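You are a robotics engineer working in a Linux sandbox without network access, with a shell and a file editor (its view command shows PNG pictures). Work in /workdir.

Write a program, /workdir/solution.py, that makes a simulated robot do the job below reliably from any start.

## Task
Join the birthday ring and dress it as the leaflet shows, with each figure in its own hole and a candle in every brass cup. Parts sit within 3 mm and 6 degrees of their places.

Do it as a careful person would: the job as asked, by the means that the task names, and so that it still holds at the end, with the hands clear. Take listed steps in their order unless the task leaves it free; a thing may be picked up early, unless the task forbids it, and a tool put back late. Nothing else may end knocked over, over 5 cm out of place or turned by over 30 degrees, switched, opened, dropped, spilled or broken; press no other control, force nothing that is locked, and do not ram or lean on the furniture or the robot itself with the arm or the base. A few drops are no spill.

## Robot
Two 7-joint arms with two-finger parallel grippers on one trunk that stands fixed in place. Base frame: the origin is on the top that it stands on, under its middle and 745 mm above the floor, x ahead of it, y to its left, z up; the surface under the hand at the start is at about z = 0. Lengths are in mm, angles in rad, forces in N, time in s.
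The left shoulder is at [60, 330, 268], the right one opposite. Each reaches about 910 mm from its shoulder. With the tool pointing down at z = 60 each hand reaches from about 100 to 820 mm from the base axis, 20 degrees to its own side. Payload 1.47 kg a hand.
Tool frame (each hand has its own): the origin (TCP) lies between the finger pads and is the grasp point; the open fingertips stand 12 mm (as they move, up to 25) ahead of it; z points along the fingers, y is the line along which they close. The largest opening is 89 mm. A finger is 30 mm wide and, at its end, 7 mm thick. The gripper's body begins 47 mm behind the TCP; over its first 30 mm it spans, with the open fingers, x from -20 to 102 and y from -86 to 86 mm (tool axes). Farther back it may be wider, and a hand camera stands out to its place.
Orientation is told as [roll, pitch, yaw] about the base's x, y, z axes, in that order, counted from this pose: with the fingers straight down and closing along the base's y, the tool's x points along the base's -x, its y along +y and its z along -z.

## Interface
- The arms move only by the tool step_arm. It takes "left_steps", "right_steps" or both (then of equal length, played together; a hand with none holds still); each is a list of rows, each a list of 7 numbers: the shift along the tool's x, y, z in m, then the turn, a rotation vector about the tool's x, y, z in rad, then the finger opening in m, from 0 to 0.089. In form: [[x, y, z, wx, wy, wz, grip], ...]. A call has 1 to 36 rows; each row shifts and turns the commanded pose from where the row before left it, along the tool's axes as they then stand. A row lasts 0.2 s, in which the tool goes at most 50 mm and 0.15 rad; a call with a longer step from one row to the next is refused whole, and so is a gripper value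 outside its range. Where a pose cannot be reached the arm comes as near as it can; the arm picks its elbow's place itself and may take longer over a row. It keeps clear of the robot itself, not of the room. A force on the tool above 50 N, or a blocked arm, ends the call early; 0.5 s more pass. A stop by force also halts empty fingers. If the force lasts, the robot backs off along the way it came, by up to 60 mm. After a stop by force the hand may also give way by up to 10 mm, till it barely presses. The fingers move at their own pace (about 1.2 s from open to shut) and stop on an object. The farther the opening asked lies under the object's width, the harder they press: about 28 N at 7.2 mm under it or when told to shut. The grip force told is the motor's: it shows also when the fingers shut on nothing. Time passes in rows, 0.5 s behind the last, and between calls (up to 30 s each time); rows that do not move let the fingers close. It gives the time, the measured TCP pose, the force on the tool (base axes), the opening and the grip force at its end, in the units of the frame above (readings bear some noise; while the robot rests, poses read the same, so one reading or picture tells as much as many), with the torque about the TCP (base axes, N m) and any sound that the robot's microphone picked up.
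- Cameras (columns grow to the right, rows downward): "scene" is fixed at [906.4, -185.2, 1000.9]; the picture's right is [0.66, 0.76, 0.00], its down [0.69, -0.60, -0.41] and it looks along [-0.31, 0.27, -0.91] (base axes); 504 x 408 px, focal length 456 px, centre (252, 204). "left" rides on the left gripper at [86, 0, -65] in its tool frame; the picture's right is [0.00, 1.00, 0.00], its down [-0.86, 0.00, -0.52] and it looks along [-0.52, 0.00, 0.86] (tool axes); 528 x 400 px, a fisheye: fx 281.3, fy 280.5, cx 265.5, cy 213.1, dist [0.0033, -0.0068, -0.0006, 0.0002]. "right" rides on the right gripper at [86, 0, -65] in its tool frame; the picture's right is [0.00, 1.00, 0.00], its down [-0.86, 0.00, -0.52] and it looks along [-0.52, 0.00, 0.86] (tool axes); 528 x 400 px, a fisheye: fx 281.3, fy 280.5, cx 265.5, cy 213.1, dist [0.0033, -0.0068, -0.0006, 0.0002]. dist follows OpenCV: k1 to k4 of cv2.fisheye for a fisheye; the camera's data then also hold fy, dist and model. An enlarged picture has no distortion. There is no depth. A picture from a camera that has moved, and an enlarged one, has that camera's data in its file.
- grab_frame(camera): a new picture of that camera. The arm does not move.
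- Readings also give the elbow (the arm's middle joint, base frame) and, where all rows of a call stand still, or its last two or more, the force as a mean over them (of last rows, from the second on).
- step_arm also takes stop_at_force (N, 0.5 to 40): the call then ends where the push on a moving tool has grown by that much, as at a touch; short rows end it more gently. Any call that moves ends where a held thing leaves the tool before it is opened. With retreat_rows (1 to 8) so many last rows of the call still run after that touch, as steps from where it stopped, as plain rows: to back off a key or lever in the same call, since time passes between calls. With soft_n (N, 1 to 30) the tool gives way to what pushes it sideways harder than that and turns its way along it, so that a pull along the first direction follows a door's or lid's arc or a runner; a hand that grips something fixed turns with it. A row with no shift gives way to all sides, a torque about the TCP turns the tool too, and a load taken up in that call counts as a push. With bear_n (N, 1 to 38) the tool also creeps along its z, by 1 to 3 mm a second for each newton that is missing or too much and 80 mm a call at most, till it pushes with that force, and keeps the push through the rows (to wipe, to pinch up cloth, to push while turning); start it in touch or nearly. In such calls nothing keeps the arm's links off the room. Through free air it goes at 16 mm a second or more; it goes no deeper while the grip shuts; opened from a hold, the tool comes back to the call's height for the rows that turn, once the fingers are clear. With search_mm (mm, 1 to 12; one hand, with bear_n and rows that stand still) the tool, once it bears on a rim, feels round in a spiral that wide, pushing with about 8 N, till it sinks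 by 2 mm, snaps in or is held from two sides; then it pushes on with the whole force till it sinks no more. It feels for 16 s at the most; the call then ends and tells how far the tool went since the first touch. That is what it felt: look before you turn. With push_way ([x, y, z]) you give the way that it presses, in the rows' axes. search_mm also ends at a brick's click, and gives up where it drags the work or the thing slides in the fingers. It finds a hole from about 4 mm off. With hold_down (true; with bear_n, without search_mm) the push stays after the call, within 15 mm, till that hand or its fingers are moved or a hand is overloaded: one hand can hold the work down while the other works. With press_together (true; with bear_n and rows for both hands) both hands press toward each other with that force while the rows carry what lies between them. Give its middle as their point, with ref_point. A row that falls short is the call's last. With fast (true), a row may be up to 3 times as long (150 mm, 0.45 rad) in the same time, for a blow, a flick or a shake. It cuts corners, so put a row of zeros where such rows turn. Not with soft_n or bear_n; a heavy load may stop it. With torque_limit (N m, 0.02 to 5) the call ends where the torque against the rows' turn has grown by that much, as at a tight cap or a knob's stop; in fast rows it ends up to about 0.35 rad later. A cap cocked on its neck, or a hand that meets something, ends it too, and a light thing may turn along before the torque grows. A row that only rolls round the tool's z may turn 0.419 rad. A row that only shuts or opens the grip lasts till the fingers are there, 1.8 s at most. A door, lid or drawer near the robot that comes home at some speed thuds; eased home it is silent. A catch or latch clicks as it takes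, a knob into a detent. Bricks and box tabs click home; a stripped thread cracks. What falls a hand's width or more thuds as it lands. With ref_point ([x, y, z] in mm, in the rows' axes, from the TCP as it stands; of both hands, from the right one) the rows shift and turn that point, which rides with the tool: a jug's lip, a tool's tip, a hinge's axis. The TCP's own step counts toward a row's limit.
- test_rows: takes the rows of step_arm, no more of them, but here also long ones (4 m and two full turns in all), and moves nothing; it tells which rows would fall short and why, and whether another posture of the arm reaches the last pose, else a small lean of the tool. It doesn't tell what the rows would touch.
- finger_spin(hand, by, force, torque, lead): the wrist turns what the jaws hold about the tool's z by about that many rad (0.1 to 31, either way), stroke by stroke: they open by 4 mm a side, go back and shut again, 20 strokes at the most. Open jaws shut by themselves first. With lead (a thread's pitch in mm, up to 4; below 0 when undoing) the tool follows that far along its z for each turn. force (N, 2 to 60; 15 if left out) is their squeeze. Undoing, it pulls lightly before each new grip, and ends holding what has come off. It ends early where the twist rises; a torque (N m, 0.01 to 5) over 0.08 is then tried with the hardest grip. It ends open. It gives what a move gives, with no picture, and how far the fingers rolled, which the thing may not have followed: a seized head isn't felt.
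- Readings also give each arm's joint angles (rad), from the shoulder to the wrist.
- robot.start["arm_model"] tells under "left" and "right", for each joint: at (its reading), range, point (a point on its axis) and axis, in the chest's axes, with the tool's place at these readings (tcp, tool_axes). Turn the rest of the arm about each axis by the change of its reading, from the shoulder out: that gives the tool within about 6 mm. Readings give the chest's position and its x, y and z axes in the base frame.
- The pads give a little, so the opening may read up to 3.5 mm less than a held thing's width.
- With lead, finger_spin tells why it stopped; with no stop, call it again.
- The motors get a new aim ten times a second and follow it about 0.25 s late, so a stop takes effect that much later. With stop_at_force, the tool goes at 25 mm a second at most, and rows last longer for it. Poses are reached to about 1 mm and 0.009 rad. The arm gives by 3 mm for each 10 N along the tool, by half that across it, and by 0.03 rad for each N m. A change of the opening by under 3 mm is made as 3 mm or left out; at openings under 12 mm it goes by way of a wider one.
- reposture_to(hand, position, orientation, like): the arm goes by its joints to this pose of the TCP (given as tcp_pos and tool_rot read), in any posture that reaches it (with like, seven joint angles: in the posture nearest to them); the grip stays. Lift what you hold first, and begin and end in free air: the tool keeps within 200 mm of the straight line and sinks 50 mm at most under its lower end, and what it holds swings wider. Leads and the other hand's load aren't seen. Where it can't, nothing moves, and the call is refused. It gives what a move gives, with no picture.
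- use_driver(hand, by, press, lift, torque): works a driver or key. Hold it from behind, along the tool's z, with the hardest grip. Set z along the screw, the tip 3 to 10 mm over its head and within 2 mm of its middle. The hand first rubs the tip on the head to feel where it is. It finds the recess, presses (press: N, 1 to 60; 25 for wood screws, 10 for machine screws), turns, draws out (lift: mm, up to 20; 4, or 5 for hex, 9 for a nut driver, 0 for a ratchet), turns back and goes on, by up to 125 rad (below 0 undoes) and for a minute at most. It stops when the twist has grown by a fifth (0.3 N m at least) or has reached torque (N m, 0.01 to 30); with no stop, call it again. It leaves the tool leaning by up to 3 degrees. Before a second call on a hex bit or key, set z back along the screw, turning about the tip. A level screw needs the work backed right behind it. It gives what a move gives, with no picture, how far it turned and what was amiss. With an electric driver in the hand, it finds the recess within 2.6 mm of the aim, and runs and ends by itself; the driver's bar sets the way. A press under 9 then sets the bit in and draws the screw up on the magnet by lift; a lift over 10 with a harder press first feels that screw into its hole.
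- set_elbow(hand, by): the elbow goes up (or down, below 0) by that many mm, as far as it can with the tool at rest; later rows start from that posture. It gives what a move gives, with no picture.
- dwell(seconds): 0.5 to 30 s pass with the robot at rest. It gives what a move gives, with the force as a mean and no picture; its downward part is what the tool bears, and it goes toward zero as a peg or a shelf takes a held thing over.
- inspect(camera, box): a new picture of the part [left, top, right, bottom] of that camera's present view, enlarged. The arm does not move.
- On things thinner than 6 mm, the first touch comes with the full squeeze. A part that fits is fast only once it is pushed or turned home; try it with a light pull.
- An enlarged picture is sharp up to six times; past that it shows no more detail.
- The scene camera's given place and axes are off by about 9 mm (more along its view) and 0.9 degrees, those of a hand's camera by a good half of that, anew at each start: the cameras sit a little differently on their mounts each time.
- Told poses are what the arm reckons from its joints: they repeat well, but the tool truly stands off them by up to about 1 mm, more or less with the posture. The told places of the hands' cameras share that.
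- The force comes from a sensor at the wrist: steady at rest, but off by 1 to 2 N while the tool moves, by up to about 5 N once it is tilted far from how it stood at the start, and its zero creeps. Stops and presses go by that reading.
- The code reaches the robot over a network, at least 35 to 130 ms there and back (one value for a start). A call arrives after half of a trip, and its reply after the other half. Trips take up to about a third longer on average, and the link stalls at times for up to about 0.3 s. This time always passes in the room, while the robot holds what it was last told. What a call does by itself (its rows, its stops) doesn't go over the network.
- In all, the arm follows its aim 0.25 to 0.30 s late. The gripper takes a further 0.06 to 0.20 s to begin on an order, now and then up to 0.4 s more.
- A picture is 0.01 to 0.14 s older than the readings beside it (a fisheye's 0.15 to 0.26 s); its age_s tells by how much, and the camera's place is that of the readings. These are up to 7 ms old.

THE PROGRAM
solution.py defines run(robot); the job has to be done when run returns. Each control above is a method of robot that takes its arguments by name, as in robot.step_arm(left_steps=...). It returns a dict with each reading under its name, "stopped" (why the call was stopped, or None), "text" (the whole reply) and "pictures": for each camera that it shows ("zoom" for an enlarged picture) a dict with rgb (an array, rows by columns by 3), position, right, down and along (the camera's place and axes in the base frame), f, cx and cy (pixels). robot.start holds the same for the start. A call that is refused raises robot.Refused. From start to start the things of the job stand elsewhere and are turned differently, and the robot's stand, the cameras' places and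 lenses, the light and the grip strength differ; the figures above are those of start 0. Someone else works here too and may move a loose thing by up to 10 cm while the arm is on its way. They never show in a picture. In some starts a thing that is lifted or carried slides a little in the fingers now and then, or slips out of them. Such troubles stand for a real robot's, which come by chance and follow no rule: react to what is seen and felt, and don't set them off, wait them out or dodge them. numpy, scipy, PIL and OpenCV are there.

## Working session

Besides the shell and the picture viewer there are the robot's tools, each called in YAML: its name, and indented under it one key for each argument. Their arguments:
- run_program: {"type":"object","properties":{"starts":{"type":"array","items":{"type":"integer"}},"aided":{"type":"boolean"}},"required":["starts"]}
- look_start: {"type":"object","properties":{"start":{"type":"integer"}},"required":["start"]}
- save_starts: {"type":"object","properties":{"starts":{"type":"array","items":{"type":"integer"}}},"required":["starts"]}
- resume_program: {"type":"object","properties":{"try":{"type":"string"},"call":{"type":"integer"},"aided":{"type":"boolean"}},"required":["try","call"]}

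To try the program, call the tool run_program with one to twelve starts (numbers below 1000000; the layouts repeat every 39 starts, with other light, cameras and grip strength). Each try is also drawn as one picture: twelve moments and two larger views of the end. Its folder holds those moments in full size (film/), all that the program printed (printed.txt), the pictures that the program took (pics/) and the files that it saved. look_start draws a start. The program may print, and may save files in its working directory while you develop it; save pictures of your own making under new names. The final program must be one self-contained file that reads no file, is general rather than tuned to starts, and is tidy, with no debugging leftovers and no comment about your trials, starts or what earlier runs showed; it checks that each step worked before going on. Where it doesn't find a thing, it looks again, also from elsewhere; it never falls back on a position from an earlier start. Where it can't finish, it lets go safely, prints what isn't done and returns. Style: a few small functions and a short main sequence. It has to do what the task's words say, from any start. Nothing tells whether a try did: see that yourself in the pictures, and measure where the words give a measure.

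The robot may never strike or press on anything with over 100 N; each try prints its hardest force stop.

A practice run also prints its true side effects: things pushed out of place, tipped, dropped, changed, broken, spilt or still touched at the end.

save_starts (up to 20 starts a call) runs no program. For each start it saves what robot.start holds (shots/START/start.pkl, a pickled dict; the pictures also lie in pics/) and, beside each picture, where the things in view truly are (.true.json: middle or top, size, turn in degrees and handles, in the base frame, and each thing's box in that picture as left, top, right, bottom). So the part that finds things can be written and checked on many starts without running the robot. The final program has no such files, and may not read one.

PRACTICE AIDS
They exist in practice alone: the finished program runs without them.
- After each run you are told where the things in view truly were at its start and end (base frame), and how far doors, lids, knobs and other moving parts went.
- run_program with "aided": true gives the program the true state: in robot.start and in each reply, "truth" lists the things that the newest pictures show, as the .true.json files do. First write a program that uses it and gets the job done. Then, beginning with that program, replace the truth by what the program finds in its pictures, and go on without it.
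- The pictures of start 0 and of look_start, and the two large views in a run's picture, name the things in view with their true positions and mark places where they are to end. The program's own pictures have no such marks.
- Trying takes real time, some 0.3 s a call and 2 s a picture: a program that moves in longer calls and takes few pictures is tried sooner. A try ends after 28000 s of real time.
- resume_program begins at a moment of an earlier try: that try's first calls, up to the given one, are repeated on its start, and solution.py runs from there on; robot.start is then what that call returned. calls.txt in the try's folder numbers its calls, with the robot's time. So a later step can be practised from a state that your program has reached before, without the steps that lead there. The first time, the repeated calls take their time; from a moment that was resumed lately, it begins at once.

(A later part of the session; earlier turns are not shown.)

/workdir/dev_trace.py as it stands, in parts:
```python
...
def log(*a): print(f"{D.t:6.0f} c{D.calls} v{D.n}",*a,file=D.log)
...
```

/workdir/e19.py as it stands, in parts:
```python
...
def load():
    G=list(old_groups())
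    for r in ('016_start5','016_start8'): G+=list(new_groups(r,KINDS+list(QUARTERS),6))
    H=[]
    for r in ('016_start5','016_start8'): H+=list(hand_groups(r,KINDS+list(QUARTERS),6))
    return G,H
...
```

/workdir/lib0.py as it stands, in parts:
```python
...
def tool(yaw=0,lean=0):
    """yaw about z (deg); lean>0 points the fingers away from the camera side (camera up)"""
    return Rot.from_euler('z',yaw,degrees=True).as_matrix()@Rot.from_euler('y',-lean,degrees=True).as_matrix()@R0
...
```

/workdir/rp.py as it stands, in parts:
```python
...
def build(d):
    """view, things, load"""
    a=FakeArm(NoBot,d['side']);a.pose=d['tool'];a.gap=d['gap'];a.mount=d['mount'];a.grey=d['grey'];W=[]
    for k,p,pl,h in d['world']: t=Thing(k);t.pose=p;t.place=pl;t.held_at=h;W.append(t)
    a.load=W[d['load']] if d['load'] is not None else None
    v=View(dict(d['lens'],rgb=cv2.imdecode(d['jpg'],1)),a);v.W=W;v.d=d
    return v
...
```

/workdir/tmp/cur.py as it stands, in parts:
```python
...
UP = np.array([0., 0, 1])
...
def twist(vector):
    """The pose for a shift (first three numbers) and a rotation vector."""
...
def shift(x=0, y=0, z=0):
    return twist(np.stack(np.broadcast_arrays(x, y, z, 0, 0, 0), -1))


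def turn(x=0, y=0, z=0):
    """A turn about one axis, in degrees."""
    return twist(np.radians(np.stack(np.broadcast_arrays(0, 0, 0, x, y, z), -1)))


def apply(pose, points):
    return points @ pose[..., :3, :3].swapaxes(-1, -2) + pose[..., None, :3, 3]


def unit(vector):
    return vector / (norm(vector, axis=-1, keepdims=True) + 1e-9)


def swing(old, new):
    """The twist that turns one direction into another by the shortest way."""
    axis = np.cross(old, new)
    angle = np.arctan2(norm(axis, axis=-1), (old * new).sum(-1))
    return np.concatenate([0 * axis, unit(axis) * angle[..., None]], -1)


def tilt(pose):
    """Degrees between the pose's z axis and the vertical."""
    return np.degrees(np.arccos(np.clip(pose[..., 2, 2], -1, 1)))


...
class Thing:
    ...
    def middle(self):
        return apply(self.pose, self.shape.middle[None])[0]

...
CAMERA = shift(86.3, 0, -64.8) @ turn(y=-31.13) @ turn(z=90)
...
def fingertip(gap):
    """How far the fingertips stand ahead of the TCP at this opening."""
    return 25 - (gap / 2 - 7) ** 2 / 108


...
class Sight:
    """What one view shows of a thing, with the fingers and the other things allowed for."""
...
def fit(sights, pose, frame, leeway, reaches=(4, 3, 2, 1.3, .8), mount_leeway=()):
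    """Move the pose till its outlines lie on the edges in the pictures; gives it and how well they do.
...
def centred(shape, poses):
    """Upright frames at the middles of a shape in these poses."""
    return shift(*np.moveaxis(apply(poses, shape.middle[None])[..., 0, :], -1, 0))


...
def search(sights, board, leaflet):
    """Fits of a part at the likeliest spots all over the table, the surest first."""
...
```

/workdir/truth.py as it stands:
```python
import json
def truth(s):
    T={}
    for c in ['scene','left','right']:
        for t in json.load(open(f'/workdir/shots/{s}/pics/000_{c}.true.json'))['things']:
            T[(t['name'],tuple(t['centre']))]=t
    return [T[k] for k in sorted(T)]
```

```bash
cd /workdir && sed -n 178,255p runs/027_start112/log.txt | cut -c1-210
```

```text
  1411 c672 v166   took candle [0.1, 0.1, -0.0, -0.0, 0.0, -0.0] q=0.88 gap 12.8
  1416 c675 v167   load [0.0, -0.4, 0.0, -0.0, -0.0, 0.0] s=0.78 gap 12.8 [err [-0.5, 0.6, -0.0] true tilt 0]
  1417 c677 v168   ring 1 [-0.9, 1.2, -0.2, -0.0, 0.0, -0.0] q=0.88
  1417 c677 v168   lined up [413.8, -122.6, 100.1] lean 0 [0.9, 0.4, -0.0, 1.7, 0.0, 1.0, 0.2]
  1422 c679 v168   pressed True [1.0, 0.5, 0.5]
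  1423 c680 v168   draw candle yellow skew 1.53 moved [0.1, 0.2, 0.0]
  1457 c695 v171   ring 3 [0.8, -1.2, 0.1, -0.0, 0.0, 0.0] q=0.89
  1457 c695 v171   fills True candle yellow [-0.6, 0.2, 0.8] t0 h0.0 q=0.88 [err [0.5, -0.9, 0.5] true tilt 0]
  1457 c695 v171 == advance candle red
  1489 c706 v174   locate candle [369.4, 202.3, 9.5] t0 h86.4 q=0.89 [err [-0.6, 0.3, 0.0] true tilt 0]
  1489 c706 v174   plan candle 24 left cost 0.7 lean 0 phi -0 w12.0 d[ 0.  0. 44.] 0s
  1500 c713 v175   took candle [-0.0, 0.0, 0.0, -0.0, 0.0, -0.0] q=0.89 gap 12.5
  1505 c716 v176   load [1.3, -0.8, 0.8, -0.2, 5.7, 0.0] s=0.76 gap 12.5 [err [1.6, -2.8, 12.4] true tilt 1]
  1506 c718 v177   ring 1 [-1.1, 0.8, 0.2, -0.0, -0.0, 0.3] q=0.89
  1509 c721 v178   load [-0.1, -0.4, -0.7, -0.1, 0.2, -0.0] s=0.76 gap 12.5 [err [2.5, -3.5, 13.3] true tilt 6]
  1510 c723 v179   ring 1 [-0.0, 0.2, -0.0, -0.0, -0.0, -0.0] q=0.89
  1510 c723 v179   lined up [517.0, -80.4, 100.6] lean 6 [1.1, 0.7, -0.6, 1.4, 0.3, 1.2, -0.4]
  1513 c725 v179    step_arm {'stop_at_force': 4} stopped: stopped in row 6 (left hand): the force on the tool changed by as much as was asked; the commanded pose now lies on the row's line, as far along as the
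  1515 c726 v179    step_arm {'bear_n': 7} stopped: None [517.8, -81.4, 127.5] [0.4, 0.1, 6.8] 12.5 
  1515 c726 v179   pressed False [0.8, -1.0, 26.9]
  1519 c730 v180   load [-0.1, 0.2, -0.3, -0.6, -1.0, 0.0] s=0.79 gap 12.5 [err [3.4, -3.8, 13.5] true tilt 7]
  1520 c732 v181   ring 1 [0.0, -0.2, -0.1, -0.0, -0.0, 0.0] q=0.89
  1520 c732 v181   lined up [517.0, -80.4, 100.2] lean 5 [1.1, 0.7, -0.5, 1.4, 0.3, 1.2, -0.4]
  1523 c734 v181    step_arm {'stop_at_force': 4} stopped: stopped in row 6 (left hand): the force on the tool changed by as much as was asked; the commanded pose now lies on the row's line, as far along as the
  1525 c735 v181    step_arm {'bear_n': 7} stopped: None [517.7, -81.6, 127.2] [0.0, -0.3, 6.8] 12.5 
  1525 c735 v181   pressed False [0.7, -1.2, 27.0]
  1529 c739 v182   load [-0.3, 0.1, -0.8, -0.4, -0.7, 0.0] s=0.81 gap 12.5 [err [2.7, -3.0, 13.8] true tilt 8]
  1530 c741 v183   ring 1 [0.1, -0.1, 0.1, -0.0, -0.0, 0.0] q=0.89
  1530 c741 v183   lined up [517.2, -80.5, 99.5] lean 4 [1.1, 0.7, -0.5, 1.4, 0.3, 1.2, -0.4]
  1533 c743 v183    step_arm {'stop_at_force': 4} stopped: stopped in row 4 (left hand): the force on the tool changed by as much as was asked; the commanded pose now lies on the row's line, as far along as the
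  1535 c744 v183    step_arm {'bear_n': 7} stopped: None [519.8, -83.7, 127.0] [-0.1, -0.6, 7.6] 12.5 
  1535 c744 v183   pressed False [1.4, -1.6, 27.5]
  1538 c748 v184   load [-0.1, 0.1, 1.5, 0.3, -4.1, 0.0] s=0.79 gap 12.5 [err [2.2, -3.6, 12.7] true tilt 9]
  1540 c750 v185   ring 1 [-0.3, 0.2, 0.0, -0.0, -0.0, -0.1] q=0.89
  1543 c753 v186   load [0.0, 0.5, 0.0, 1.2, 0.0, -0.0] s=0.78 gap 12.5 [err [1.3, -2.8, 12.5] true tilt 5]
  1544 c755 v187   ring 1 [0.1, -0.1, -0.1, -0.0, -0.0, -0.0] q=0.90
  1544 c755 v187   lined up [517.1, -79.1, 101.0] lean 0 [1.1, 0.6, -0.5, 1.5, 0.3, 1.1, -0.4]
  1547 c757 v187    step_arm {'stop_at_force': 4} stopped: stopped in row 6 (left hand): the force on the tool changed by as much as was asked; the commanded pose now lies on the row's line, as far along as the
  1549 c758 v187    step_arm {'bear_n': 7} stopped: None [517.6, -78.4, 127.5] [-0.1, -0.1, 6.5] 12.5 
  1549 c758 v187   pressed False [1.7, -0.9, 26.5]
  1550 c759 v187 !! SETBACK in insert the candle does not go into its place q=0.90
  1550 c759 v187    put_away
  1556 c761 v187    step_arm {'stop_at_force': 3} stopped: stopped in row 8 (left hand): the force on the tool changed by as much as was asked; the commanded pose now lies on the row's line, as far along as the
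  1662 c796 v201   find candle [420.0, -196.3, 9.7] t0 h164.5 [err [-0.0, -0.3, 0.2] true tilt 0]
  1662 c796 v201 survey 18s board [474.3, -52.0, -0.0] t0 h0.2 leaflet [287.4, 38.4, 0.0] t0 h0.3
  1697 c808 v204   ring 3 [0.4, -0.1, -0.0, -0.0, -0.0, -0.3] q=0.92
  1697 c808 v204 == advance candle red
  1716 c817 v207   locate candle [420.0, -196.2, 9.4] t0 h-110.7 q=0.90 [err [0.0, -0.2, -0.1] true tilt 0]
  1716 c817 v207   plan candle 24 left cost 1.0 lean 0 phi -0 w12.0 d[ 0.  0. 48.] 0s
  1734 c825 v208   took candle [-0.1, -0.1, 0.0, -0.0, 0.0, -0.0] q=0.83 gap 12.8
  1738 c828 v209   load [-0.5, -0.3, -0.4, 0.3, -0.0, -0.0] s=0.77 gap 12.8 [err [0.0, -0.4, -0.2] true tilt 0]
  1739 c830 v210   ring 1 [-1.2, 0.9, -0.0, -0.0, -0.0, 0.4] q=0.89
  1739 c830 v210   lined up [518.1, -79.8, 103.9] lean 0 [0.9, 0.6, -0.2, 1.5, 0.2, 1.1, -0.0]
  1744 c832 v210   pressed True [0.1, -0.4, 0.3]
  1745 c833 v210   draw candle red skew 1.21 moved [0.7, -0.4, -0.1]
  1770 c846 v213   ring 3 [1.4, -0.8, -0.0, -0.0, -0.0, -0.4] q=0.93
  1770 c846 v213   fills True candle red [0.3, -0.4, 0.7] t0 h-0.0 q=0.87 [err [0.2, -0.1, 0.5] true tilt 0]
  1770 c846 v213 == advance candle blue
  1801 c858 v216   locate candle [369.3, 256.4, 9.4] t0 h-65.4 q=0.90 [err [-0.7, 0.4, -0.1] true tilt 0]
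  1801 c858 v216   plan candle 24 left cost 0.7 lean 0 phi -0 w12.0 d[ 0.  0. 44.] 0s
  1812 c865 v217   took candle [0.0, 0.1, -0.0, -0.0, 0.0, -0.0] q=0.91 gap 12.5
  1816 c868 v218   load [-0.2, 0.2, -0.2, -0.0, 0.0, 0.0] s=0.82 gap 12.5 [err [-0.6, 0.9, 0.6] true tilt 1]
  1817 c870 v219   ring 1 [-0.8, 0.9, 0.0, 0.0, -0.0, 0.2] q=0.91
  1817 c870 v219   lined up [475.5, 23.7, 100.1] lean 0 [0.4, 0.3, 0.3, 2.0, -0.1, 0.9, 2.1]
  1822 c872 v219   pressed True [0.6, -0.1, 0.3]
  1824 c873 v219   draw candle blue skew 1.11 moved [-0.8, -0.1, -0.2]
  1860 c888 v222   ring 3 [0.7, -1.1, -0.0, -0.0, -0.0, -0.2] q=0.91
  1860 c888 v222   fills True candle blue [-0.8, -0.1, 0.2] t0 h-0.0 q=0.88 [err [0.5, -0.5, -0.0] true tilt 0]
  1864 c889 v222 END cpu 214s
```

```bash
cd /workdir && cat rp.py; grep -l see_load e*.py; cat sv.py; python3 sv.py 027 112:175 112:176 112:178 112:186
```

```text
"""replay helpers for rec.pkl"""
from off import *
def records(run):
    f=open(f'runs/{run}/rec.pkl','rb');R={}
    try:
        while 1: d=pickle.load(f);R[d['n']]=d
    except EOFError: return R
ST=pickle.load(open('shots/0/start.pkl','rb'))
class NoBot: start=ST
def build(d):
    """view, things, load"""
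    a=FakeArm(NoBot,d['side']);a.pose=d['tool'];a.gap=d['gap'];a.mount=d['mount'];a.grey=d['grey'];W=[]
    for k,p,pl,h in d['world']: t=Thing(k);t.pose=p;t.place=pl;t.held_at=h;W.append(t)
    a.load=W[d['load']] if d['load'] is not None else None
    v=View(dict(d['lens'],rgb=cv2.imdecode(d['jpg'],1)),a);v.W=W;v.d=d
    return v
def known(v,*wo): return [t for t in v.W if t.pose is not None and t not in wo]
def draw(v,pairs,k=1):
    im=cv2.resize(v.lens['rgb'],None,fx=k,fy=k,interpolation=cv2.INTER_CUBIC)
    for t,pose,others,col in pairs:
        P,N,*_=Sight(v,t,others).outline(pose,max(1.,t.shape.radius/100)) if 1 else 0
        if len(P)==0: continue
        for u in (v.pixels(P)+.5)*k-.5: cv2.circle(im,(int(u[0]*16),int(u[1]*16)),10,col,-1,shift=4)
    return im
MAG=(255,0,255);CY=(0,255,255)
def show(run,ns,cols=3,scale=1,k=1):
    R=records(run);ims=[]
    for n in ns:
        v=build(R[n]);pairs=[(t,t.pose,known(v,t),MAG) for t in known(v) if v.shows(t.middle) or t.shape.radius>60]
        if v.load: pairs.append((v.load,v.tool@v.load.held_at,[],CY))
        im=draw(v,pairs,k);cv2.putText(im,str(n),(5,20),0,.7,(255,255,255),2);ims.append(im)
    sheet(ims,cols,scale=scale)
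if __name__=='__main__': show(sys.argv[1],[int(a) for a in sys.argv[2:]])
e30.py
e44.py
"""sv.py run start:view ... : draw stored views with the world (magenta) and the load as of the NEXT record (cyan)"""
from rp import *
run=sys.argv[1];C={};ims=[]
for a in sys.argv[2:]:
    s,n=a.split(':');n=int(n);R=C.get(s) or C.setdefault(s,records(f'{run}_start{s}'));v=build(R[n])
    pairs=[(t,t.pose,known(v,t),MAG) for t in known(v) if (v.shows(t.middle) or t.shape.radius>60) and 'see_load' not in R[n]['why']]
    if v.load:
        pairs.append((v.load,v.tool@v.load.held_at,[],(255,255,0)))
        if n+1 in R: pairs.append((v.load,v.tool@R[n+1]['world'][R[n]['load']][3],[],CY))
    im=draw(v,pairs);cv2.putText(im,a,(5,20),0,.7,(255,255,255),2);ims.append(im)
sheet(ims,3 if len(ims)<7 else 4,scale=1 if len(ims)<7 else .75)
```

View /workdir/tmp/a.png

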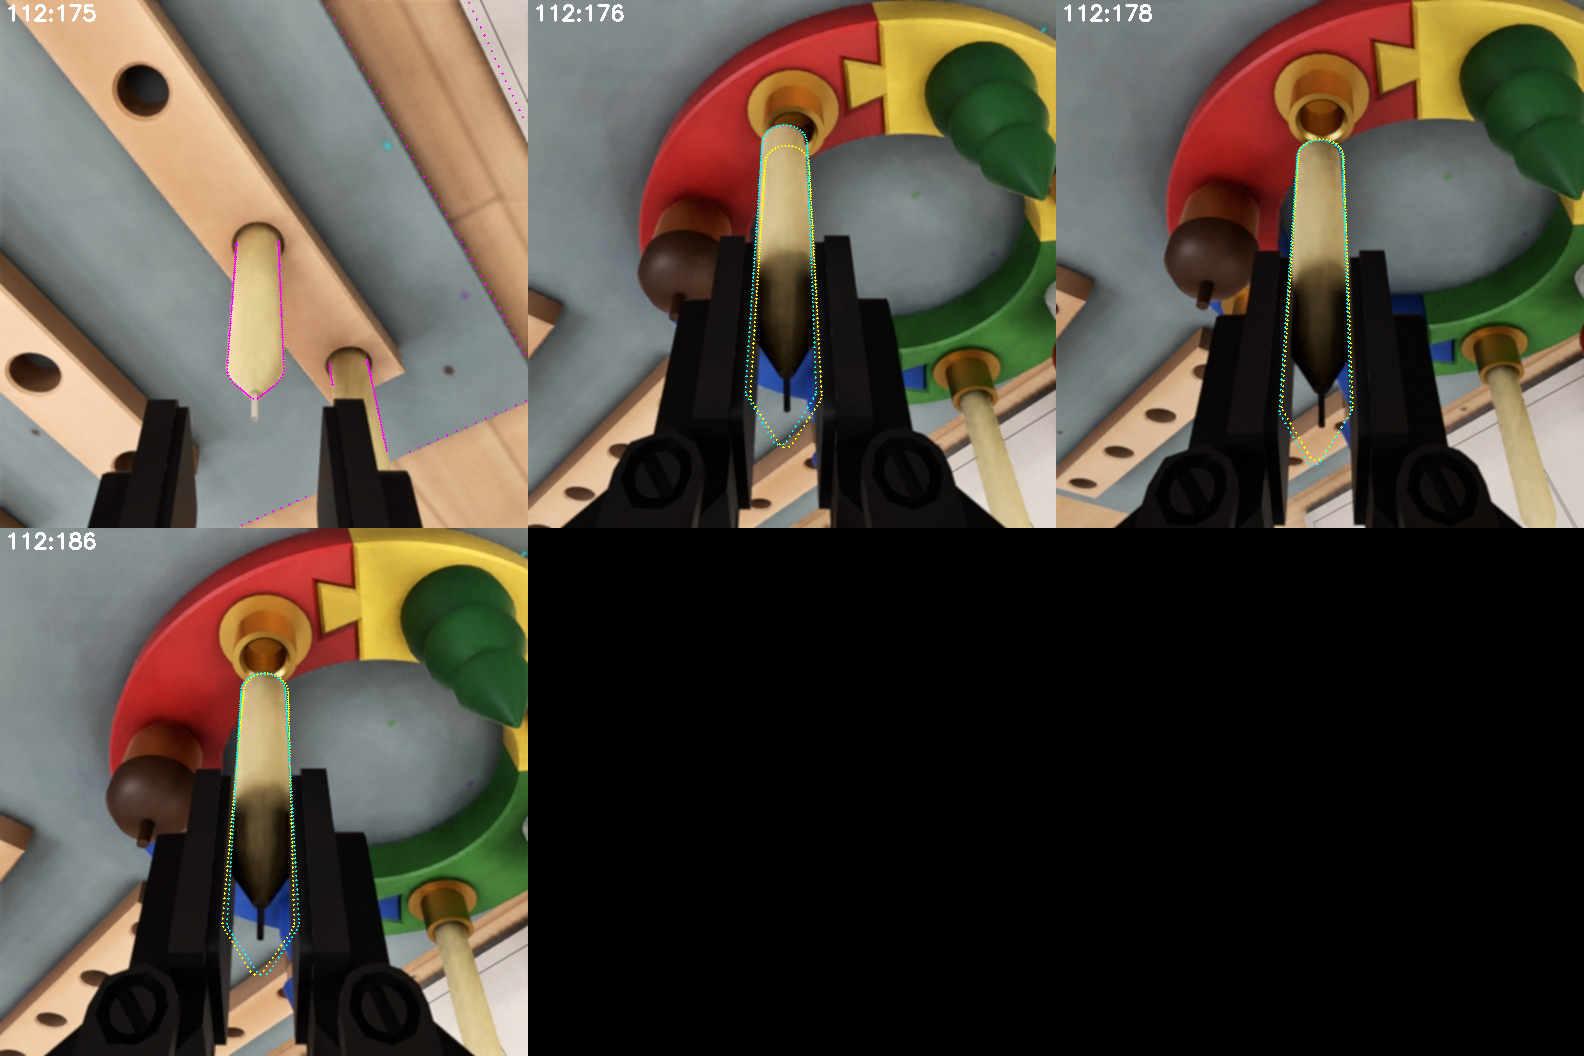

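```bash
cd /workdir && cat e44.py; cat off.py; grep -h "  load" runs/02[2-7]_*/log.txt | wc -l; grep -H "  load" runs/02[0-7]_*/log.txt | python3 -c "
import sys,re
for l in sys.stdin:
    m=re.search(r'err \[([^\]]*)\]',l)
    if m:
        e=[float(x) for x in m.group(1).split(',')]
        if sum(x*x for x in e)**.5>3: print(l.strip()[5:170].replace('/log.txt',''))
" | tail -70
```

```text
"""collect see_load cases"""
from rp import *
import os
cases=[]
for run in sorted(os.listdir('runs')):
    if run[:3] not in('017','018','019','020','022','023') or not os.path.exists(f'runs/{run}/rec.pkl'): continue
    R=records(run);seq=None
    for n,d in R.items():
        if 'take' in d['why']: seq=None
        if 'see_load' in d['why'] and d['load'] is not None:
            if seq is None: seq=[];cases.append((run,seq))
            seq.append(d)
pickle.dump(cases,open('tmp/loadcases.pkl','wb'));print(len(cases),sum(len(c[1]) for c in cases))
d=cases[-1][1][0];print({k:v for k,v in d['truth'][0].items()})
"""offline helpers"""
import glob,pickle,types,time,sys,subprocess
src=''.join(open(f).read() for f in sorted(glob.glob('/workdir/src/[a-z]_*.py'))); open('/workdir/tmp/cur.py','w').write(src)
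sys.path.insert(0,'/workdir/tmp')
from cur import *
from truth import truth
from known import KNOWN
class FakeArm(Arm):
    pose=None
    def read(s,n): return s.gap
def loadviews(s,pat='runs/01[45]_start%d'):
    st=pickle.load(open(f'shots/{s}/start.pkl','rb')); r=types.SimpleNamespace(start=st); arms={h:FakeArm(r,h) for h in('left','right')}; V=[]
    for tag,side,pic,tool,gap in pickle.load(open(glob.glob(pat%s)[0]+'/views.pkl','rb')):
        a=arms[side];a.pose=tool;a.gap=gap;v=View(pic,a);v.tag=tag;V.append(v)
    return arms,V
STARTS=[0,1,4,7,13,19,26,27,32,38]
def overlay(v,things,k=1):
    im=cv2.resize(v.lens['rgb'],None,fx=k,fy=k,interpolation=cv2.INTER_CUBIC)
    for t in things:
        if t.pose is None: continue
        P,N,*_=Sight(v,t,[]).outline(t.pose,max(1.,t.shape.radius/100))
        for u in (v.pixels(P)+.5)*k-.5: cv2.circle(im,(int(u[0]*16),int(u[1]*16)),6,(255,0,255),-1,shift=4)
    return im
def sheet(ims,cols,name='tmp/a.png',scale=1):
    h=max(i.shape[0] for i in ims);w=max(i.shape[1] for i in ims);S=np.zeros((h*-(-len(ims)//cols),w*cols,3),np.uint8)
    for k,i in enumerate(ims): S[k//cols*h:k//cols*h+i.shape[0],k%cols*w:k%cols*w+i.shape[1]]=i
    cv2.imwrite(name,cv2.resize(S,None,fx=scale,fy=scale,interpolation=cv2.INTER_AREA)[...,::-1])
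554
020_start39:  1384 c579 v156   load [1.0, 0.2, 0.9, -0.0, -0.0, 0.1] s=0.75 gap 37.5 [err [2.3, 0.9, 2.7] true tilt 1]
023_start100:  1066 c463 v119   load [2.7, -0.0, 11.5, 0.0, -28.6, 0.1] s=0.57 gap 26.7 [err [0.0, -2.9, -9.9] true tilt 1]
023_start100:  1072 c468 v121   load [0.0, 0.0, 0.0, 0.1, 0.0, 0.1] s=0.56 gap 26.7 [err [1.4, -7.3, -7.0] true tilt 28]
023_start103:  1446 c652 v162   load [-0.1, -0.0, -0.1, 0.2, -0.0, -0.0] s=0.67 gap 12.8 [err [0.2, 1.3, -3.0] true tilt 12]
023_start113:  1217 c536 v150   load [1.7, -0.3, 3.3, -0.8, -0.9, -0.0] s=0.41 gap 26.7 [err [-1.7, 2.4, 2.6] true tilt 2]
023_start93:  1603 c730 v184   load [-2.1, 0.3, 3.5, -0.4, 12.7, 0.3] s=0.66 gap 12.9 [err [-0.8, -0.3, -3.7] true tilt 1]
023_start93:  1608 c735 v186   load [-0.1, 0.2, -0.1, -0.2, 0.0, 0.0] s=0.57 gap 12.9 [err [-0.2, 0.6, -3.4] true tilt 13]
023_start93:  1624 c746 v188   load [-0.1, 0.1, -0.1, -0.2, 0.0, 0.0] s=0.58 gap 12.9 [err [-0.6, 1.1, -3.2] true tilt 13]
023_start93:  1635 c755 v190   load [0.0, 0.2, 0.0, -0.1, 0.0, -0.0] s=0.58 gap 12.9 [err [-1.0, 1.0, -2.7] true tilt 13]
023_start93:  1647 c764 v192   load [-0.2, -0.1, -0.2, -0.0, 0.0, 0.0] s=0.58 gap 12.9 [err [-1.3, 1.2, -2.7] true tilt 13]
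023_start98:  1430 c606 v148   load [-1.8, -0.3, -2.6, 0.3, 36.3, -0.6] s=0.61 gap 22.4 [err [0.3, -0.2, 6.9] true tilt 1]
023_start98:  1435 c611 v150   load [-1.9, -0.1, 10.7, 0.0, -13.4, -0.2] s=0.64 gap 22.4 [err [-3.5, -4.3, -5.2] true tilt 36]
023_start98:  1440 c616 v152   load [-0.2, -0.0, -0.1, 0.0, -0.0, -0.0] s=0.57 gap 22.4 [err [-4.5, -4.5, -4.6] true tilt 23]
023_start98:  1452 c625 v154   load [0.1, -0.0, 0.0, -0.0, -0.0, -0.0] s=0.59 gap 22.4 [err [-4.4, -4.9, -4.6] true tilt 23]
023_start98:  1466 c635 v156   load [0.2, -0.1, 0.1, 0.0, -0.0, -0.0] s=0.59 gap 22.4 [err [-4.2, -4.5, -4.4] true tilt 24]
023_start98:  1478 c644 v158   load [-0.1, -0.0, -0.1, 0.0, -0.0, -0.0] s=0.63 gap 22.4 [err [-5.0, -5.2, -4.9] true tilt 23]
023_start98:  1720 c731 v184   load [-1.7, -0.3, 3.5, 0.3, -2.5, 0.9] s=0.69 gap 22.0 [err [1.1, 0.3, -3.8] true tilt 1]
024_start120:   812 c356 v95   load [-1.7, -0.7, 1.3, -0.0, 18.5, -0.1] s=0.61 gap 38.5 [err [2.9, 25.6, -5.9] true tilt 122]
025_start135:   710 c287 v79   load [-0.5, 0.4, -0.5, -0.1, -0.0, -0.6] s=0.55 gap 44.9 [err [-3.0, 0.7, 0.3] true tilt 0]
027_start112:  1505 c716 v176   load [1.3, -0.8, 0.8, -0.2, 5.7, 0.0] s=0.76 gap 12.5 [err [1.6, -2.8, 12.4] true tilt 1]
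027_start112:  1509 c721 v178   load [-0.1, -0.4, -0.7, -0.1, 0.2, -0.0] s=0.76 gap 12.5 [err [2.5, -3.5, 13.3] true tilt 6]
027_start112:  1519 c730 v180   load [-0.1, 0.2, -0.3, -0.6, -1.0, 0.0] s=0.79 gap 12.5 [err [3.4, -3.8, 13.5] true tilt 7]
027_start112:  1529 c739 v182   load [-0.3, 0.1, -0.8, -0.4, -0.7, 0.0] s=0.81 gap 12.5 [err [2.7, -3.0, 13.8] true tilt 8]
027_start112:  1538 c748 v184   load [-0.1, 0.1, 1.5, 0.3, -4.1, 0.0] s=0.79 gap 12.5 [err [2.2, -3.6, 12.7] true tilt 9]
027_start112:  1543 c753 v186   load [0.0, 0.5, 0.0, 1.2, 0.0, -0.0] s=0.78 gap 12.5 [err [1.3, -2.8, 12.5] true tilt 5]
```

```bash
cd /workdir && export OMP_NUM_THREADS=1 && sed -i "s/('017','018','019','020','022','023')/('019','020','022','023','024','025','027')/" e44.py && python3 e44.py && cat > e55.py <<'E'
"""table of all hypotheses for each see_load case -> tmp/hyp.pkl"""
from rp import *
cases=pickle.load(open('tmp/loadcases.pkl','rb'));out=[]
def err(part,pose,truth):
    key={'cup':'candle cup','candle':'birthday candle'}.get(part.kind,part.kind)
    c=[x for x in truth if key in x['name']]
    if not c: return None
    mid=apply(pose,part.shape.middle[None])[0];x=min(c,key=lambda x:norm(mid-x['centre']))
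    return norm(mid-x['centre']),abs(tilt(pose)-x['tilt'])
for run,seq in cases[int(sys.argv[1])::2]:
    taken=seq[0]['world'][seq[0]['load']][3]
    for j,d in enumerate(seq):
        view=build(d);part=view.load;middle=centred(part.shape,part.held_at)
        sights,as_taken=[Sight(view,part,[])],view.tool@taken
        if err(part,as_taken,d['truth']) is None: continue
        pads=view.tool@shift(z=fingertip(view.gap)-7)
        along=pads@twist(swing(UP,unit((middle-CAMERA)[:3,3])))
        H={};t0=time.process_time()
        H['base']=fit(sights,as_taken,along,[1,1,.1,.02,.006,.02],(3,2,1.3,.8,.5))
        H['held']=fit(sights,view.tool@part.held_at,pads,[2,1,2,.02,.1,.02],(6,4,3,2,1.3,.8,.5))
        for slide in (3,7,11,15):
            H['s',slide]=fit(sights,shift(z=-slide)@as_taken,shift(*pads[:3,3]),[1,1,3,.015,.015,.015],(3,2,1.3,.8,.5))
        e0=err(part,as_taken,d['truth'])
        if H['base'][1]<.57 or e0[0]>3:
            for sw,sl in product((0,-12,12,-30,30,-50,50),(-2,4,10)):
                H[sw,sl]=fit(sights,shift(z=-sl)@pads@turn(y=sw)@inv(pads)@as_taken,pads,[2,1,2,.02,.1,.02],(6,4,3,2,1.3,.8,.5))
        out.append((run,d['n'],j,part.kind,e0,{k:(s,*err(part,p,d['truth'])) for k,(p,s) in H.items()},time.process_time()-t0))
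pickle.dump(out,open(f'tmp/hyp{sys.argv[1]}.pkl','wb'));print(len(out))
E
(python3 e55.py 0 & python3 e55.py 1; wait)
```

```text
649 731
{'name': 'yellow ring quarter', 'centre': [445.0, -120.0, 19.0], 'size': [142.0, 59.0, 20.0], 'yaw': -180.0, 'tilt': 0, 'foot_top_z': [9.0, 29.0]}
362
Traceback (most recent call last):
  File "/workdir/e55.py", line 2, in <module>
    from rp import *
  File "/workdir/rp.py", line 2, in <module>
    from off import *
  File "/workdir/off.py", line 8, in <module>
    class FakeArm(Arm):
                  ^^^
NameError: name 'Arm' is not defined
```

```bash
cd /workdir && export OMP_NUM_THREADS=1 && ls -la tmp/hyp*; python3 e55.py 0; [ -f tmp/hyp1.pkl ] || python3 e55.py 1; cat > e56.py <<'E'
import pickle,numpy as np
O=sorted(pickle.load(open('tmp/hyp0.pkl','rb'))+pickle.load(open('tmp/hyp1.pkl','rb')),key=lambda o:o[:2])
print(len(O),np.median([o[-1] for o in O]))
gain=[]
for run,n,j,kind,e0,H,t in O:
    b=H['base'];sl=max((k for k in H if k[0]=='s'),key=lambda k:H[k][0]);best=max(H,key=lambda k:H[k][0]);right=min(H,key=lambda k:H[k][1]+H[k][2]/3)
    if b[1]<1.6: gain.append((H[sl][0]-b[0],H[sl][1],run,n,kind));continue
    if b[1]>2.2 and j<2:
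        f=lambda k:'%s %.2f e%.1f t%.0f'%(k,*H[k])
        print(run[4:],n,j,kind,'e0 %.1f'%e0[0],'|',f('base'),'|',f('held'),'|',f(sl),'| best',f(best),'| right',f(right))
gain.sort(reverse=True)
print('false gains',[(round(g[0],2),round(g[1],1),g[4]) for g in gain[:40]])
E
python3 e56.py
```

```text
-rw-r--r-- 1 agent agent 221585 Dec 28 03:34 tmp/hyp1.pkl
369
731 0.11655194099999733
start39 38 0 fir e0 2.3 | base 0.50 e2.6 t0 | held 0.64 e2.3 t2 | ('s', 3) 0.62 e1.7 t1 | best (-12, 4) 0.65 e2.2 t2 | right ('s', 7) 0.41 e1.4 t1
start39 156 0 toadstool e0 3.1 | base 0.77 e3.7 t1 | held 0.75 e3.0 t1 | ('s', 7) 0.74 e2.9 t1 | best (-30, -2) 0.82 e4.4 t31 | right ('s', 7) 0.74 e2.9 t1
start39 165 0 fir e0 1.8 | base 0.64 e2.4 t0 | held 0.66 e2.9 t1 | ('s', 3) 0.62 e2.2 t1 | best held 0.66 e2.9 t1 | right ('s', 3) 0.62 e2.2 t1
start39 212 0 candle e0 2.3 | base 0.69 e2.4 t0 | held 0.75 e3.5 t1 | ('s', 3) 0.67 e1.9 t0 | best held 0.75 e3.5 t1 | right ('s', 3) 0.67 e1.9 t0
start46 43 0 yellow e0 5.2 | base 0.43 e4.6 t0 | held 0.70 e1.2 t1 | ('s', 3) 0.44 e4.9 t1 | best held 0.70 e1.2 t1 | right held 0.70 e1.2 t1
start46 45 1 yellow e0 4.8 | base 0.44 e4.2 t1 | held 0.72 e0.8 t0 | ('s', 3) 0.47 e3.9 t0 | best held 0.72 e0.8 t0 | right (0, -2) 0.71 e0.6 t0
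start46 185 0 fir e0 2.8 | base 0.49 e2.9 t3 | held 0.70 e1.2 t1 | ('s', 3) 0.52 e2.1 t3 | best (0, 4) 0.70 e1.1 t2 | right (12, -2) 0.63 e1.3 t1
start46 187 1 fir e0 2.7 | base 0.48 e2.7 t4 | held 0.70 e1.0 t1 | ('s', 3) 0.53 e1.7 t4 | best held 0.70 e1.0 t1 | right (12, 4) 0.70 e0.7 t0
start52 206 0 candle e0 1.9 | base 0.82 e2.3 t1 | held 0.76 e2.2 t0 | ('s', 3) 0.78 e2.3 t1 | best base 0.82 e2.3 t1 | right held 0.76 e2.2 t0
start56 89 0 cup e0 2.3 | base 0.58 e2.6 t0 | held 0.69 e2.4 t0 | ('s', 3) 0.68 e2.4 t0 | best held 0.69 e2.4 t0 | right ('s', 3) 0.68 e2.4 t0
start56 98 0 cup e0 1.7 | base 0.58 e2.2 t1 | held 0.68 e2.9 t0 | ('s', 3) 0.67 e2.8 t1 | best held 0.68 e2.9 t0 | right base 0.58 e2.2 t1
start56 103 0 cup e0 1.8 | base 0.69 e2.3 t0 | held 0.70 e2.3 t0 | ('s', 3) 0.70 e2.2 t0 | best held 0.70 e2.3 t0 | right ('s', 3) 0.70 e2.2 t0
start56 112 0 cup e0 3.2 | base 0.70 e2.8 t1 | held 0.71 e2.6 t0 | ('s', 3) 0.70 e2.7 t1 | best held 0.71 e2.6 t0 | right (-12, -2) 0.71 e2.5 t0
start56 121 0 toadstool e0 2.6 | base 0.71 e2.3 t0 | held 0.74 e2.4 t0 | ('s', 3) 0.73 e2.5 t0 | best held 0.74 e2.4 t0 | right held 0.74 e2.4 t0
start56 130 0 fir e0 2.2 | base 0.47 e2.4 t0 | held 0.65 e2.7 t1 | ('s', 3) 0.60 e2.4 t0 | best (0, -2) 0.66 e2.9 t1 | right ('s', 3) 0.60 e2.4 t0
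start56 139 0 acorn e0 2.2 | base 0.70 e2.4 t0 | held 0.74 e2.1 t1 | ('s', 3) 0.73 e2.2 t0 | best held 0.74 e2.1 t1 | right held 0.74 e2.1 t1
start56 160 0 candle e0 1.9 | base 0.73 e2.3 t1 | held 0.78 e2.0 t0 | ('s', 3) 0.74 e2.2 t1 | best held 0.78 e2.0 t0 | right held 0.78 e2.0 t0
start56 169 0 candle e0 1.8 | base 0.72 e2.2 t0 | held 0.74 e2.1 t1 | ('s', 3) 0.73 e2.2 t0 | best held 0.74 e2.1 t1 | right ('s', 3) 0.73 e2.2 t0
start56 178 0 candle e0 1.8 | base 0.69 e2.2 t1 | held 0.73 e2.4 t1 | ('s', 3) 0.64 e2.0 t1 | best held 0.73 e2.4 t1 | right ('s', 3) 0.64 e2.0 t1
start56 187 0 candle e0 2.4 | base 0.77 e2.4 t0 | held 0.81 e1.9 t0 | ('s', 3) 0.78 e2.2 t0 | best held 0.81 e1.9 t0 | right held 0.81 e1.9 t0
start58 134 0 toadstool e0 2.5 | base 0.73 e2.6 t0 | held 0.74 e2.9 t0 | ('s', 3) 0.73 e2.7 t0 | best held 0.74 e2.9 t0 | right base 0.73 e2.6 t0
start59 35 0 yellow e0 6.2 | base 0.45 e6.3 t0 | held 0.73 e0.5 t0 | ('s', 3) 0.46 e5.1 t0 | best (12, -2) 0.74 e0.5 t0 | right (0, -2) 0.74 e0.5 t0
start59 37 1 yellow e0 6.4 | base 0.48 e6.7 t1 | held 0.77 e0.6 t0 | ('s', 3) 0.46 e5.0 t0 | best held 0.77 e0.6 t0 | right (0, 4) 0.76 e0.6 t0
start77 169 0 gnome e0 2.5 | base 0.82 e2.6 t0 | held 0.82 e2.8 t0 | ('s', 3) 0.81 e2.4 t0 | best held 0.82 e2.8 t0 | right ('s', 3) 0.81 e2.4 t0
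start110 100 0 cup e0 2.0 | base 0.62 e2.4 t0 | held 0.64 e2.5 t0 | ('s', 3) 0.63 e2.1 t0 | best held 0.64 e2.5 t0 | right ('s', 3) 0.63 e2.1 t0
start110 127 0 toadstool e0 2.8 | base 0.57 e2.6 t0 | held 0.72 e2.8 t1 | ('s', 3) 0.68 e2.6 t1 | best held 0.72 e2.8 t1 | right base 0.57 e2.6 t0
start110 159 0 gnome e0 2.7 | base 0.54 e2.9 t0 | held 0.72 e1.3 t0 | ('s', 3) 0.69 e1.7 t0 | best (0, -2) 0.73 e0.9 t1 | right (0, -2) 0.73 e0.9 t1
start110 197 0 candle e0 2.3 | base 0.80 e2.4 t1 | held 0.81 e3.0 t1 | ('s', 3) 0.79 e2.1 t1 | best held 0.81 e3.0 t1 | right ('s', 3) 0.79 e2.1 t1
start103 207 1 candle e0 2.5 | base 0.81 e2.5 t0 | held 0.83 e2.0 t0 | ('s', 3) 0.82 e2.5 t0 | best held 0.83 e2.0 t0 | right held 0.83 e2.0 t0
start113 150 0 fir e0 6.0 | base 0.40 e4.9 t1 | held 0.67 e3.7 t1 | ('s', 3) 0.60 e2.1 t0 | best (0, 4) 0.68 e2.5 t0 | right (0, 10) 0.60 e0.5 t1
start80 61 0 blue e0 5.1 | base 0.49 e4.1 t1 | held 0.78 e0.8 t0 | ('s', 7) 0.51 e5.2 t0 | best (0, -2) 0.78 e0.8 t0 | right (0, 10) 0.77 e0.7 t0
start80 63 1 blue e0 5.1 | base 0.51 e4.3 t0 | held 0.79 e0.7 t0 | ('s', 7) 0.52 e5.1 t1 | best held 0.79 e0.7 t0 | right (0, 10) 0.77 e0.6 t0
start80 94 0 cup e0 4.1 | base 0.42 e3.5 t0 | held 0.64 e1.1 t0 | ('s', 7) 0.64 e0.9 t0 | best (0, 4) 0.65 e0.9 t0 | right (0, 4) 0.65 e0.9 t0
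start80 96 1 cup e0 4.2 | base 0.38 e3.5 t0 | held 0.65 e1.4 t0 | ('s', 7) 0.65 e1.4 t0 | best (0, 4) 0.65 e1.4 t0 | right ('s', 3) 0.65 e1.3 t0
start98 104 0 cup e0 2.1 | base 0.68 e2.3 t1 | held 0.73 e1.8 t0 | ('s', 3) 0.72 e1.9 t1 | best held 0.73 e1.8 t0 | right held 0.73 e1.8 t0
start98 125 0 fir e0 2.5 | base 0.59 e2.6 t0 | held 0.61 e3.0 t0 | ('s', 3) 0.24 e4.5 t1 | best held 0.61 e3.0 t0 | right base 0.59 e2.6 t0
start98 148 0 gnome e0 2.1 | base 0.51 e3.5 t1 | held 0.54 e3.2 t0 | ('s', 7) 0.61 e3.1 t0 | best (30, -2) 0.74 e7.3 t35 | right ('s', 7) 0.61 e3.1 t0
start98 150 1 gnome e0 1.8 | base 0.61 e2.7 t0 | held 0.56 e8.2 t35 | ('s', 3) 0.59 e3.4 t0 | best base 0.61 e2.7 t0 | right base 0.61 e2.7 t0
start120 95 0 toadstool e0 27.6 | base 0.35 e28.7 t47 | held 0.37 e28.8 t45 | ('s', 3) 0.38 e28.8 t47 | best (50, 4) 0.63 e25.0 t2 | right (50, 4) 0.63 e25.0 t2
start122 71 0 cup e0 2.0 | base 0.58 e2.4 t1 | held 0.46 e2.3 t3 | ('s', 7) 0.49 e4.9 t0 | best base 0.58 e2.4 t1 | right base 0.58 e2.4 t1
start122 80 0 cup e0 2.5 | base 0.66 e2.7 t0 | held 0.67 e2.8 t0 | ('s', 3) 0.66 e2.6 t0 | best held 0.67 e2.8 t0 | right ('s', 3) 0.66 e2.6 t0
start122 89 0 cup e0 2.9 | base 0.63 e2.4 t1 | held 0.63 e2.5 t1 | ('s', 3) 0.63 e2.5 t1 | best held 0.63 e2.5 t1 | right held 0.63 e2.5 t1
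start122 149 0 candle e0 1.2 | base 0.84 e2.6 t0 | held 0.86 e2.7 t0 | ('s', 3) 0.85 e2.6 t0 | best held 0.86 e2.7 t0 | right held 0.86 e2.7 t0
start122 151 1 candle e0 1.0 | base 0.84 e2.3 t0 | held 0.86 e2.4 t1 | ('s', 3) 0.84 e2.3 t0 | best held 0.86 e2.4 t1 | right base 0.84 e2.3 t0
start133 119 0 acorn e0 2.7 | base 0.50 e2.5 t0 | held 0.74 e2.3 t2 | ('s', 7) 0.47 e9.2 t1 | best (12, -2) 0.77 e4.3 t12 | right base 0.50 e2.5 t0
start135 79 0 blue e0 3.7 | base 0.43 e3.1 t0 | held 0.46 e2.9 t2 | ('s', 3) 0.42 e3.0 t0 | best (0, -2) 0.53 e1.1 t1 | right (0, -2) 0.53 e1.1 t1
start135 81 1 blue e0 3.8 | base 0.44 e3.3 t0 | held 0.55 e0.9 t0 | ('s', 3) 0.45 e2.8 t0 | best held 0.55 e0.9 t0 | right held 0.55 e0.9 t0
start140 40 0 yellow e0 3.7 | base 0.52 e4.2 t0 | held 0.80 e0.9 t0 | ('s', 3) 0.52 e3.4 t0 | best held 0.80 e0.9 t0 | right (12, -2) 0.79 e0.9 t0
start140 42 1 yellow e0 3.9 | base 0.51 e4.4 t0 | held 0.80 e1.2 t0 | ('s', 3) 0.51 e4.0 t0 | best held 0.80 e1.2 t0 | right (-12, -2) 0.70 e0.8 t1
start140 168 0 candle e0 1.7 | base 0.79 e2.2 t1 | held 0.80 e2.6 t1 | ('s', 3) 0.78 e2.0 t1 | best held 0.80 e2.6 t1 | right ('s', 7) 0.75 e1.7 t1
start112 118 0 toadstool e0 5.8 | base 0.50 e5.3 t1 | held 0.69 e2.3 t1 | ('s', 7) 0.66 e2.1 t1 | best (0, 4) 0.70 e1.9 t1 | right (-12, 4) 0.68 e2.0 t1
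start112 120 1 toadstool e0 6.1 | base 0.49 e5.7 t0 | held 0.69 e1.7 t1 | ('s', 7) 0.66 e2.2 t0 | best (12, 4) 0.69 e1.7 t1 | right (12, 4) 0.69 e1.7 t1
start112 138 0 acorn e0 4.6 | base 0.27 e3.7 t0 | held 0.75 e1.3 t0 | ('s', 3) 0.75 e1.0 t1 | best (0, 4) 0.76 e1.0 t1 | right ('s', 3) 0.75 e1.0 t1
start112 140 1 acorn e0 4.5 | base 0.29 e3.4 t0 | held 0.74 e0.9 t0 | ('s', 3) 0.74 e0.9 t0 | best (0, 4) 0.75 e0.9 t0 | right (-12, 10) 0.74 e1.0 t0
start112 176 0 candle e0 13.2 | base 0.65 e12.8 t1 | held 0.76 e13.0 t5 | ('s', 7) 0.75 e4.6 t0 | best (-30, 10) 0.88 e7.4 t3 | right ('s', 15) 0.71 e0.9 t0
start112 178 1 candle e0 13.8 | base 0.63 e13.5 t1 | held 0.76 e13.9 t6 | ('s', 7) 0.74 e3.7 t0 | best (-30, 10) 0.87 e8.4 t5 | right ('s', 15) 0.70 e2.4 t1
false gains [(np.float64(0.36), np.float64(0.8), 'blue'), (np.float64(0.3), np.float64(2.6), 'acorn'), (np.float64(0.26), np.float64(2.3), 'gnome'), (np.float64(0.23), np.float64(1.8), 'cup'), (np.float64(0.21), np.float64(1.0), 'blue'), (np.float64(0.19), np.float64(0.7), 'red'), (np.float64(0.19), np.float64(1.9), 'acorn'), (np.float64(0.19), np.float64(1.0), 'red'), (np.float64(0.18), np.float64(1.1), 'gnome'), (np.float64(0.16), np.float64(0.6), 'blue'), (np.float64(0.16), np.float64(0.8), 'blue'), (np.float64(0.16), np.float64(1.0), 'cup'), (np.float64(0.16), np.float64(2.1), 'fir'), (np.float64(0.15), np.float64(1.0), 'fir'), (np.float64(0.15), np.float64(1.7), 'gnome'), (np.float64(0.14), np.float64(2.1), 'toadstool'), (np.float64(0.14), np.float64(1.3), 'cup'), (np.float64(0.14), np.float64(1.1), 'blue'), (np.float64(0.14), np.float64(1.5), 'gnome'), (np.float64(0.13), np.float64(1.0), 'gnome'), (np.float64(0.13), np.float64(1.7), 'toadstool'), (np.float64(0.13), np.float64(1.2), 'cup'), (np.float64(0.13), np.float64(2.2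), 'toadstool'), (np.float64(0.13), np.float64(0.8), 'red'), (np.float64(0.13), np.float64(2.0), 'fir'), (np.float64(0.12), np.float64(1.7), 'fir'), (np.float64(0.12), np.float64(1.1), 'gnome'), (np.float64(0.12), np.float64(0.6), 'blue'), (np.float64(0.12), np.float64(1.9), 'gnome'), (np.float64(0.12), np.float64(1.5), 'cup'), (np.float64(0.12), np.float64(0.9), 'red'), (np.float64(0.12), np.float64(0.4), 'blue'), (np.float64(0.12), np.float64(1.2), 'candle'), (np.float64(0.11), np.float64(1.9), 'yellow'), (np.float64(0.11), np.float64(0.6), 'red'), (np.float64(0.11), np.float64(1.0), 'blue'), (np.float64(0.11), np.float64(1.1), 'blue'), (np.float64(0.11), np.float64(0.3), 'cup'), (np.float64(0.11), np.float64(0.6), 'gnome'), (np.float64(0.11), np.float64(0.9), 'fir')]
```

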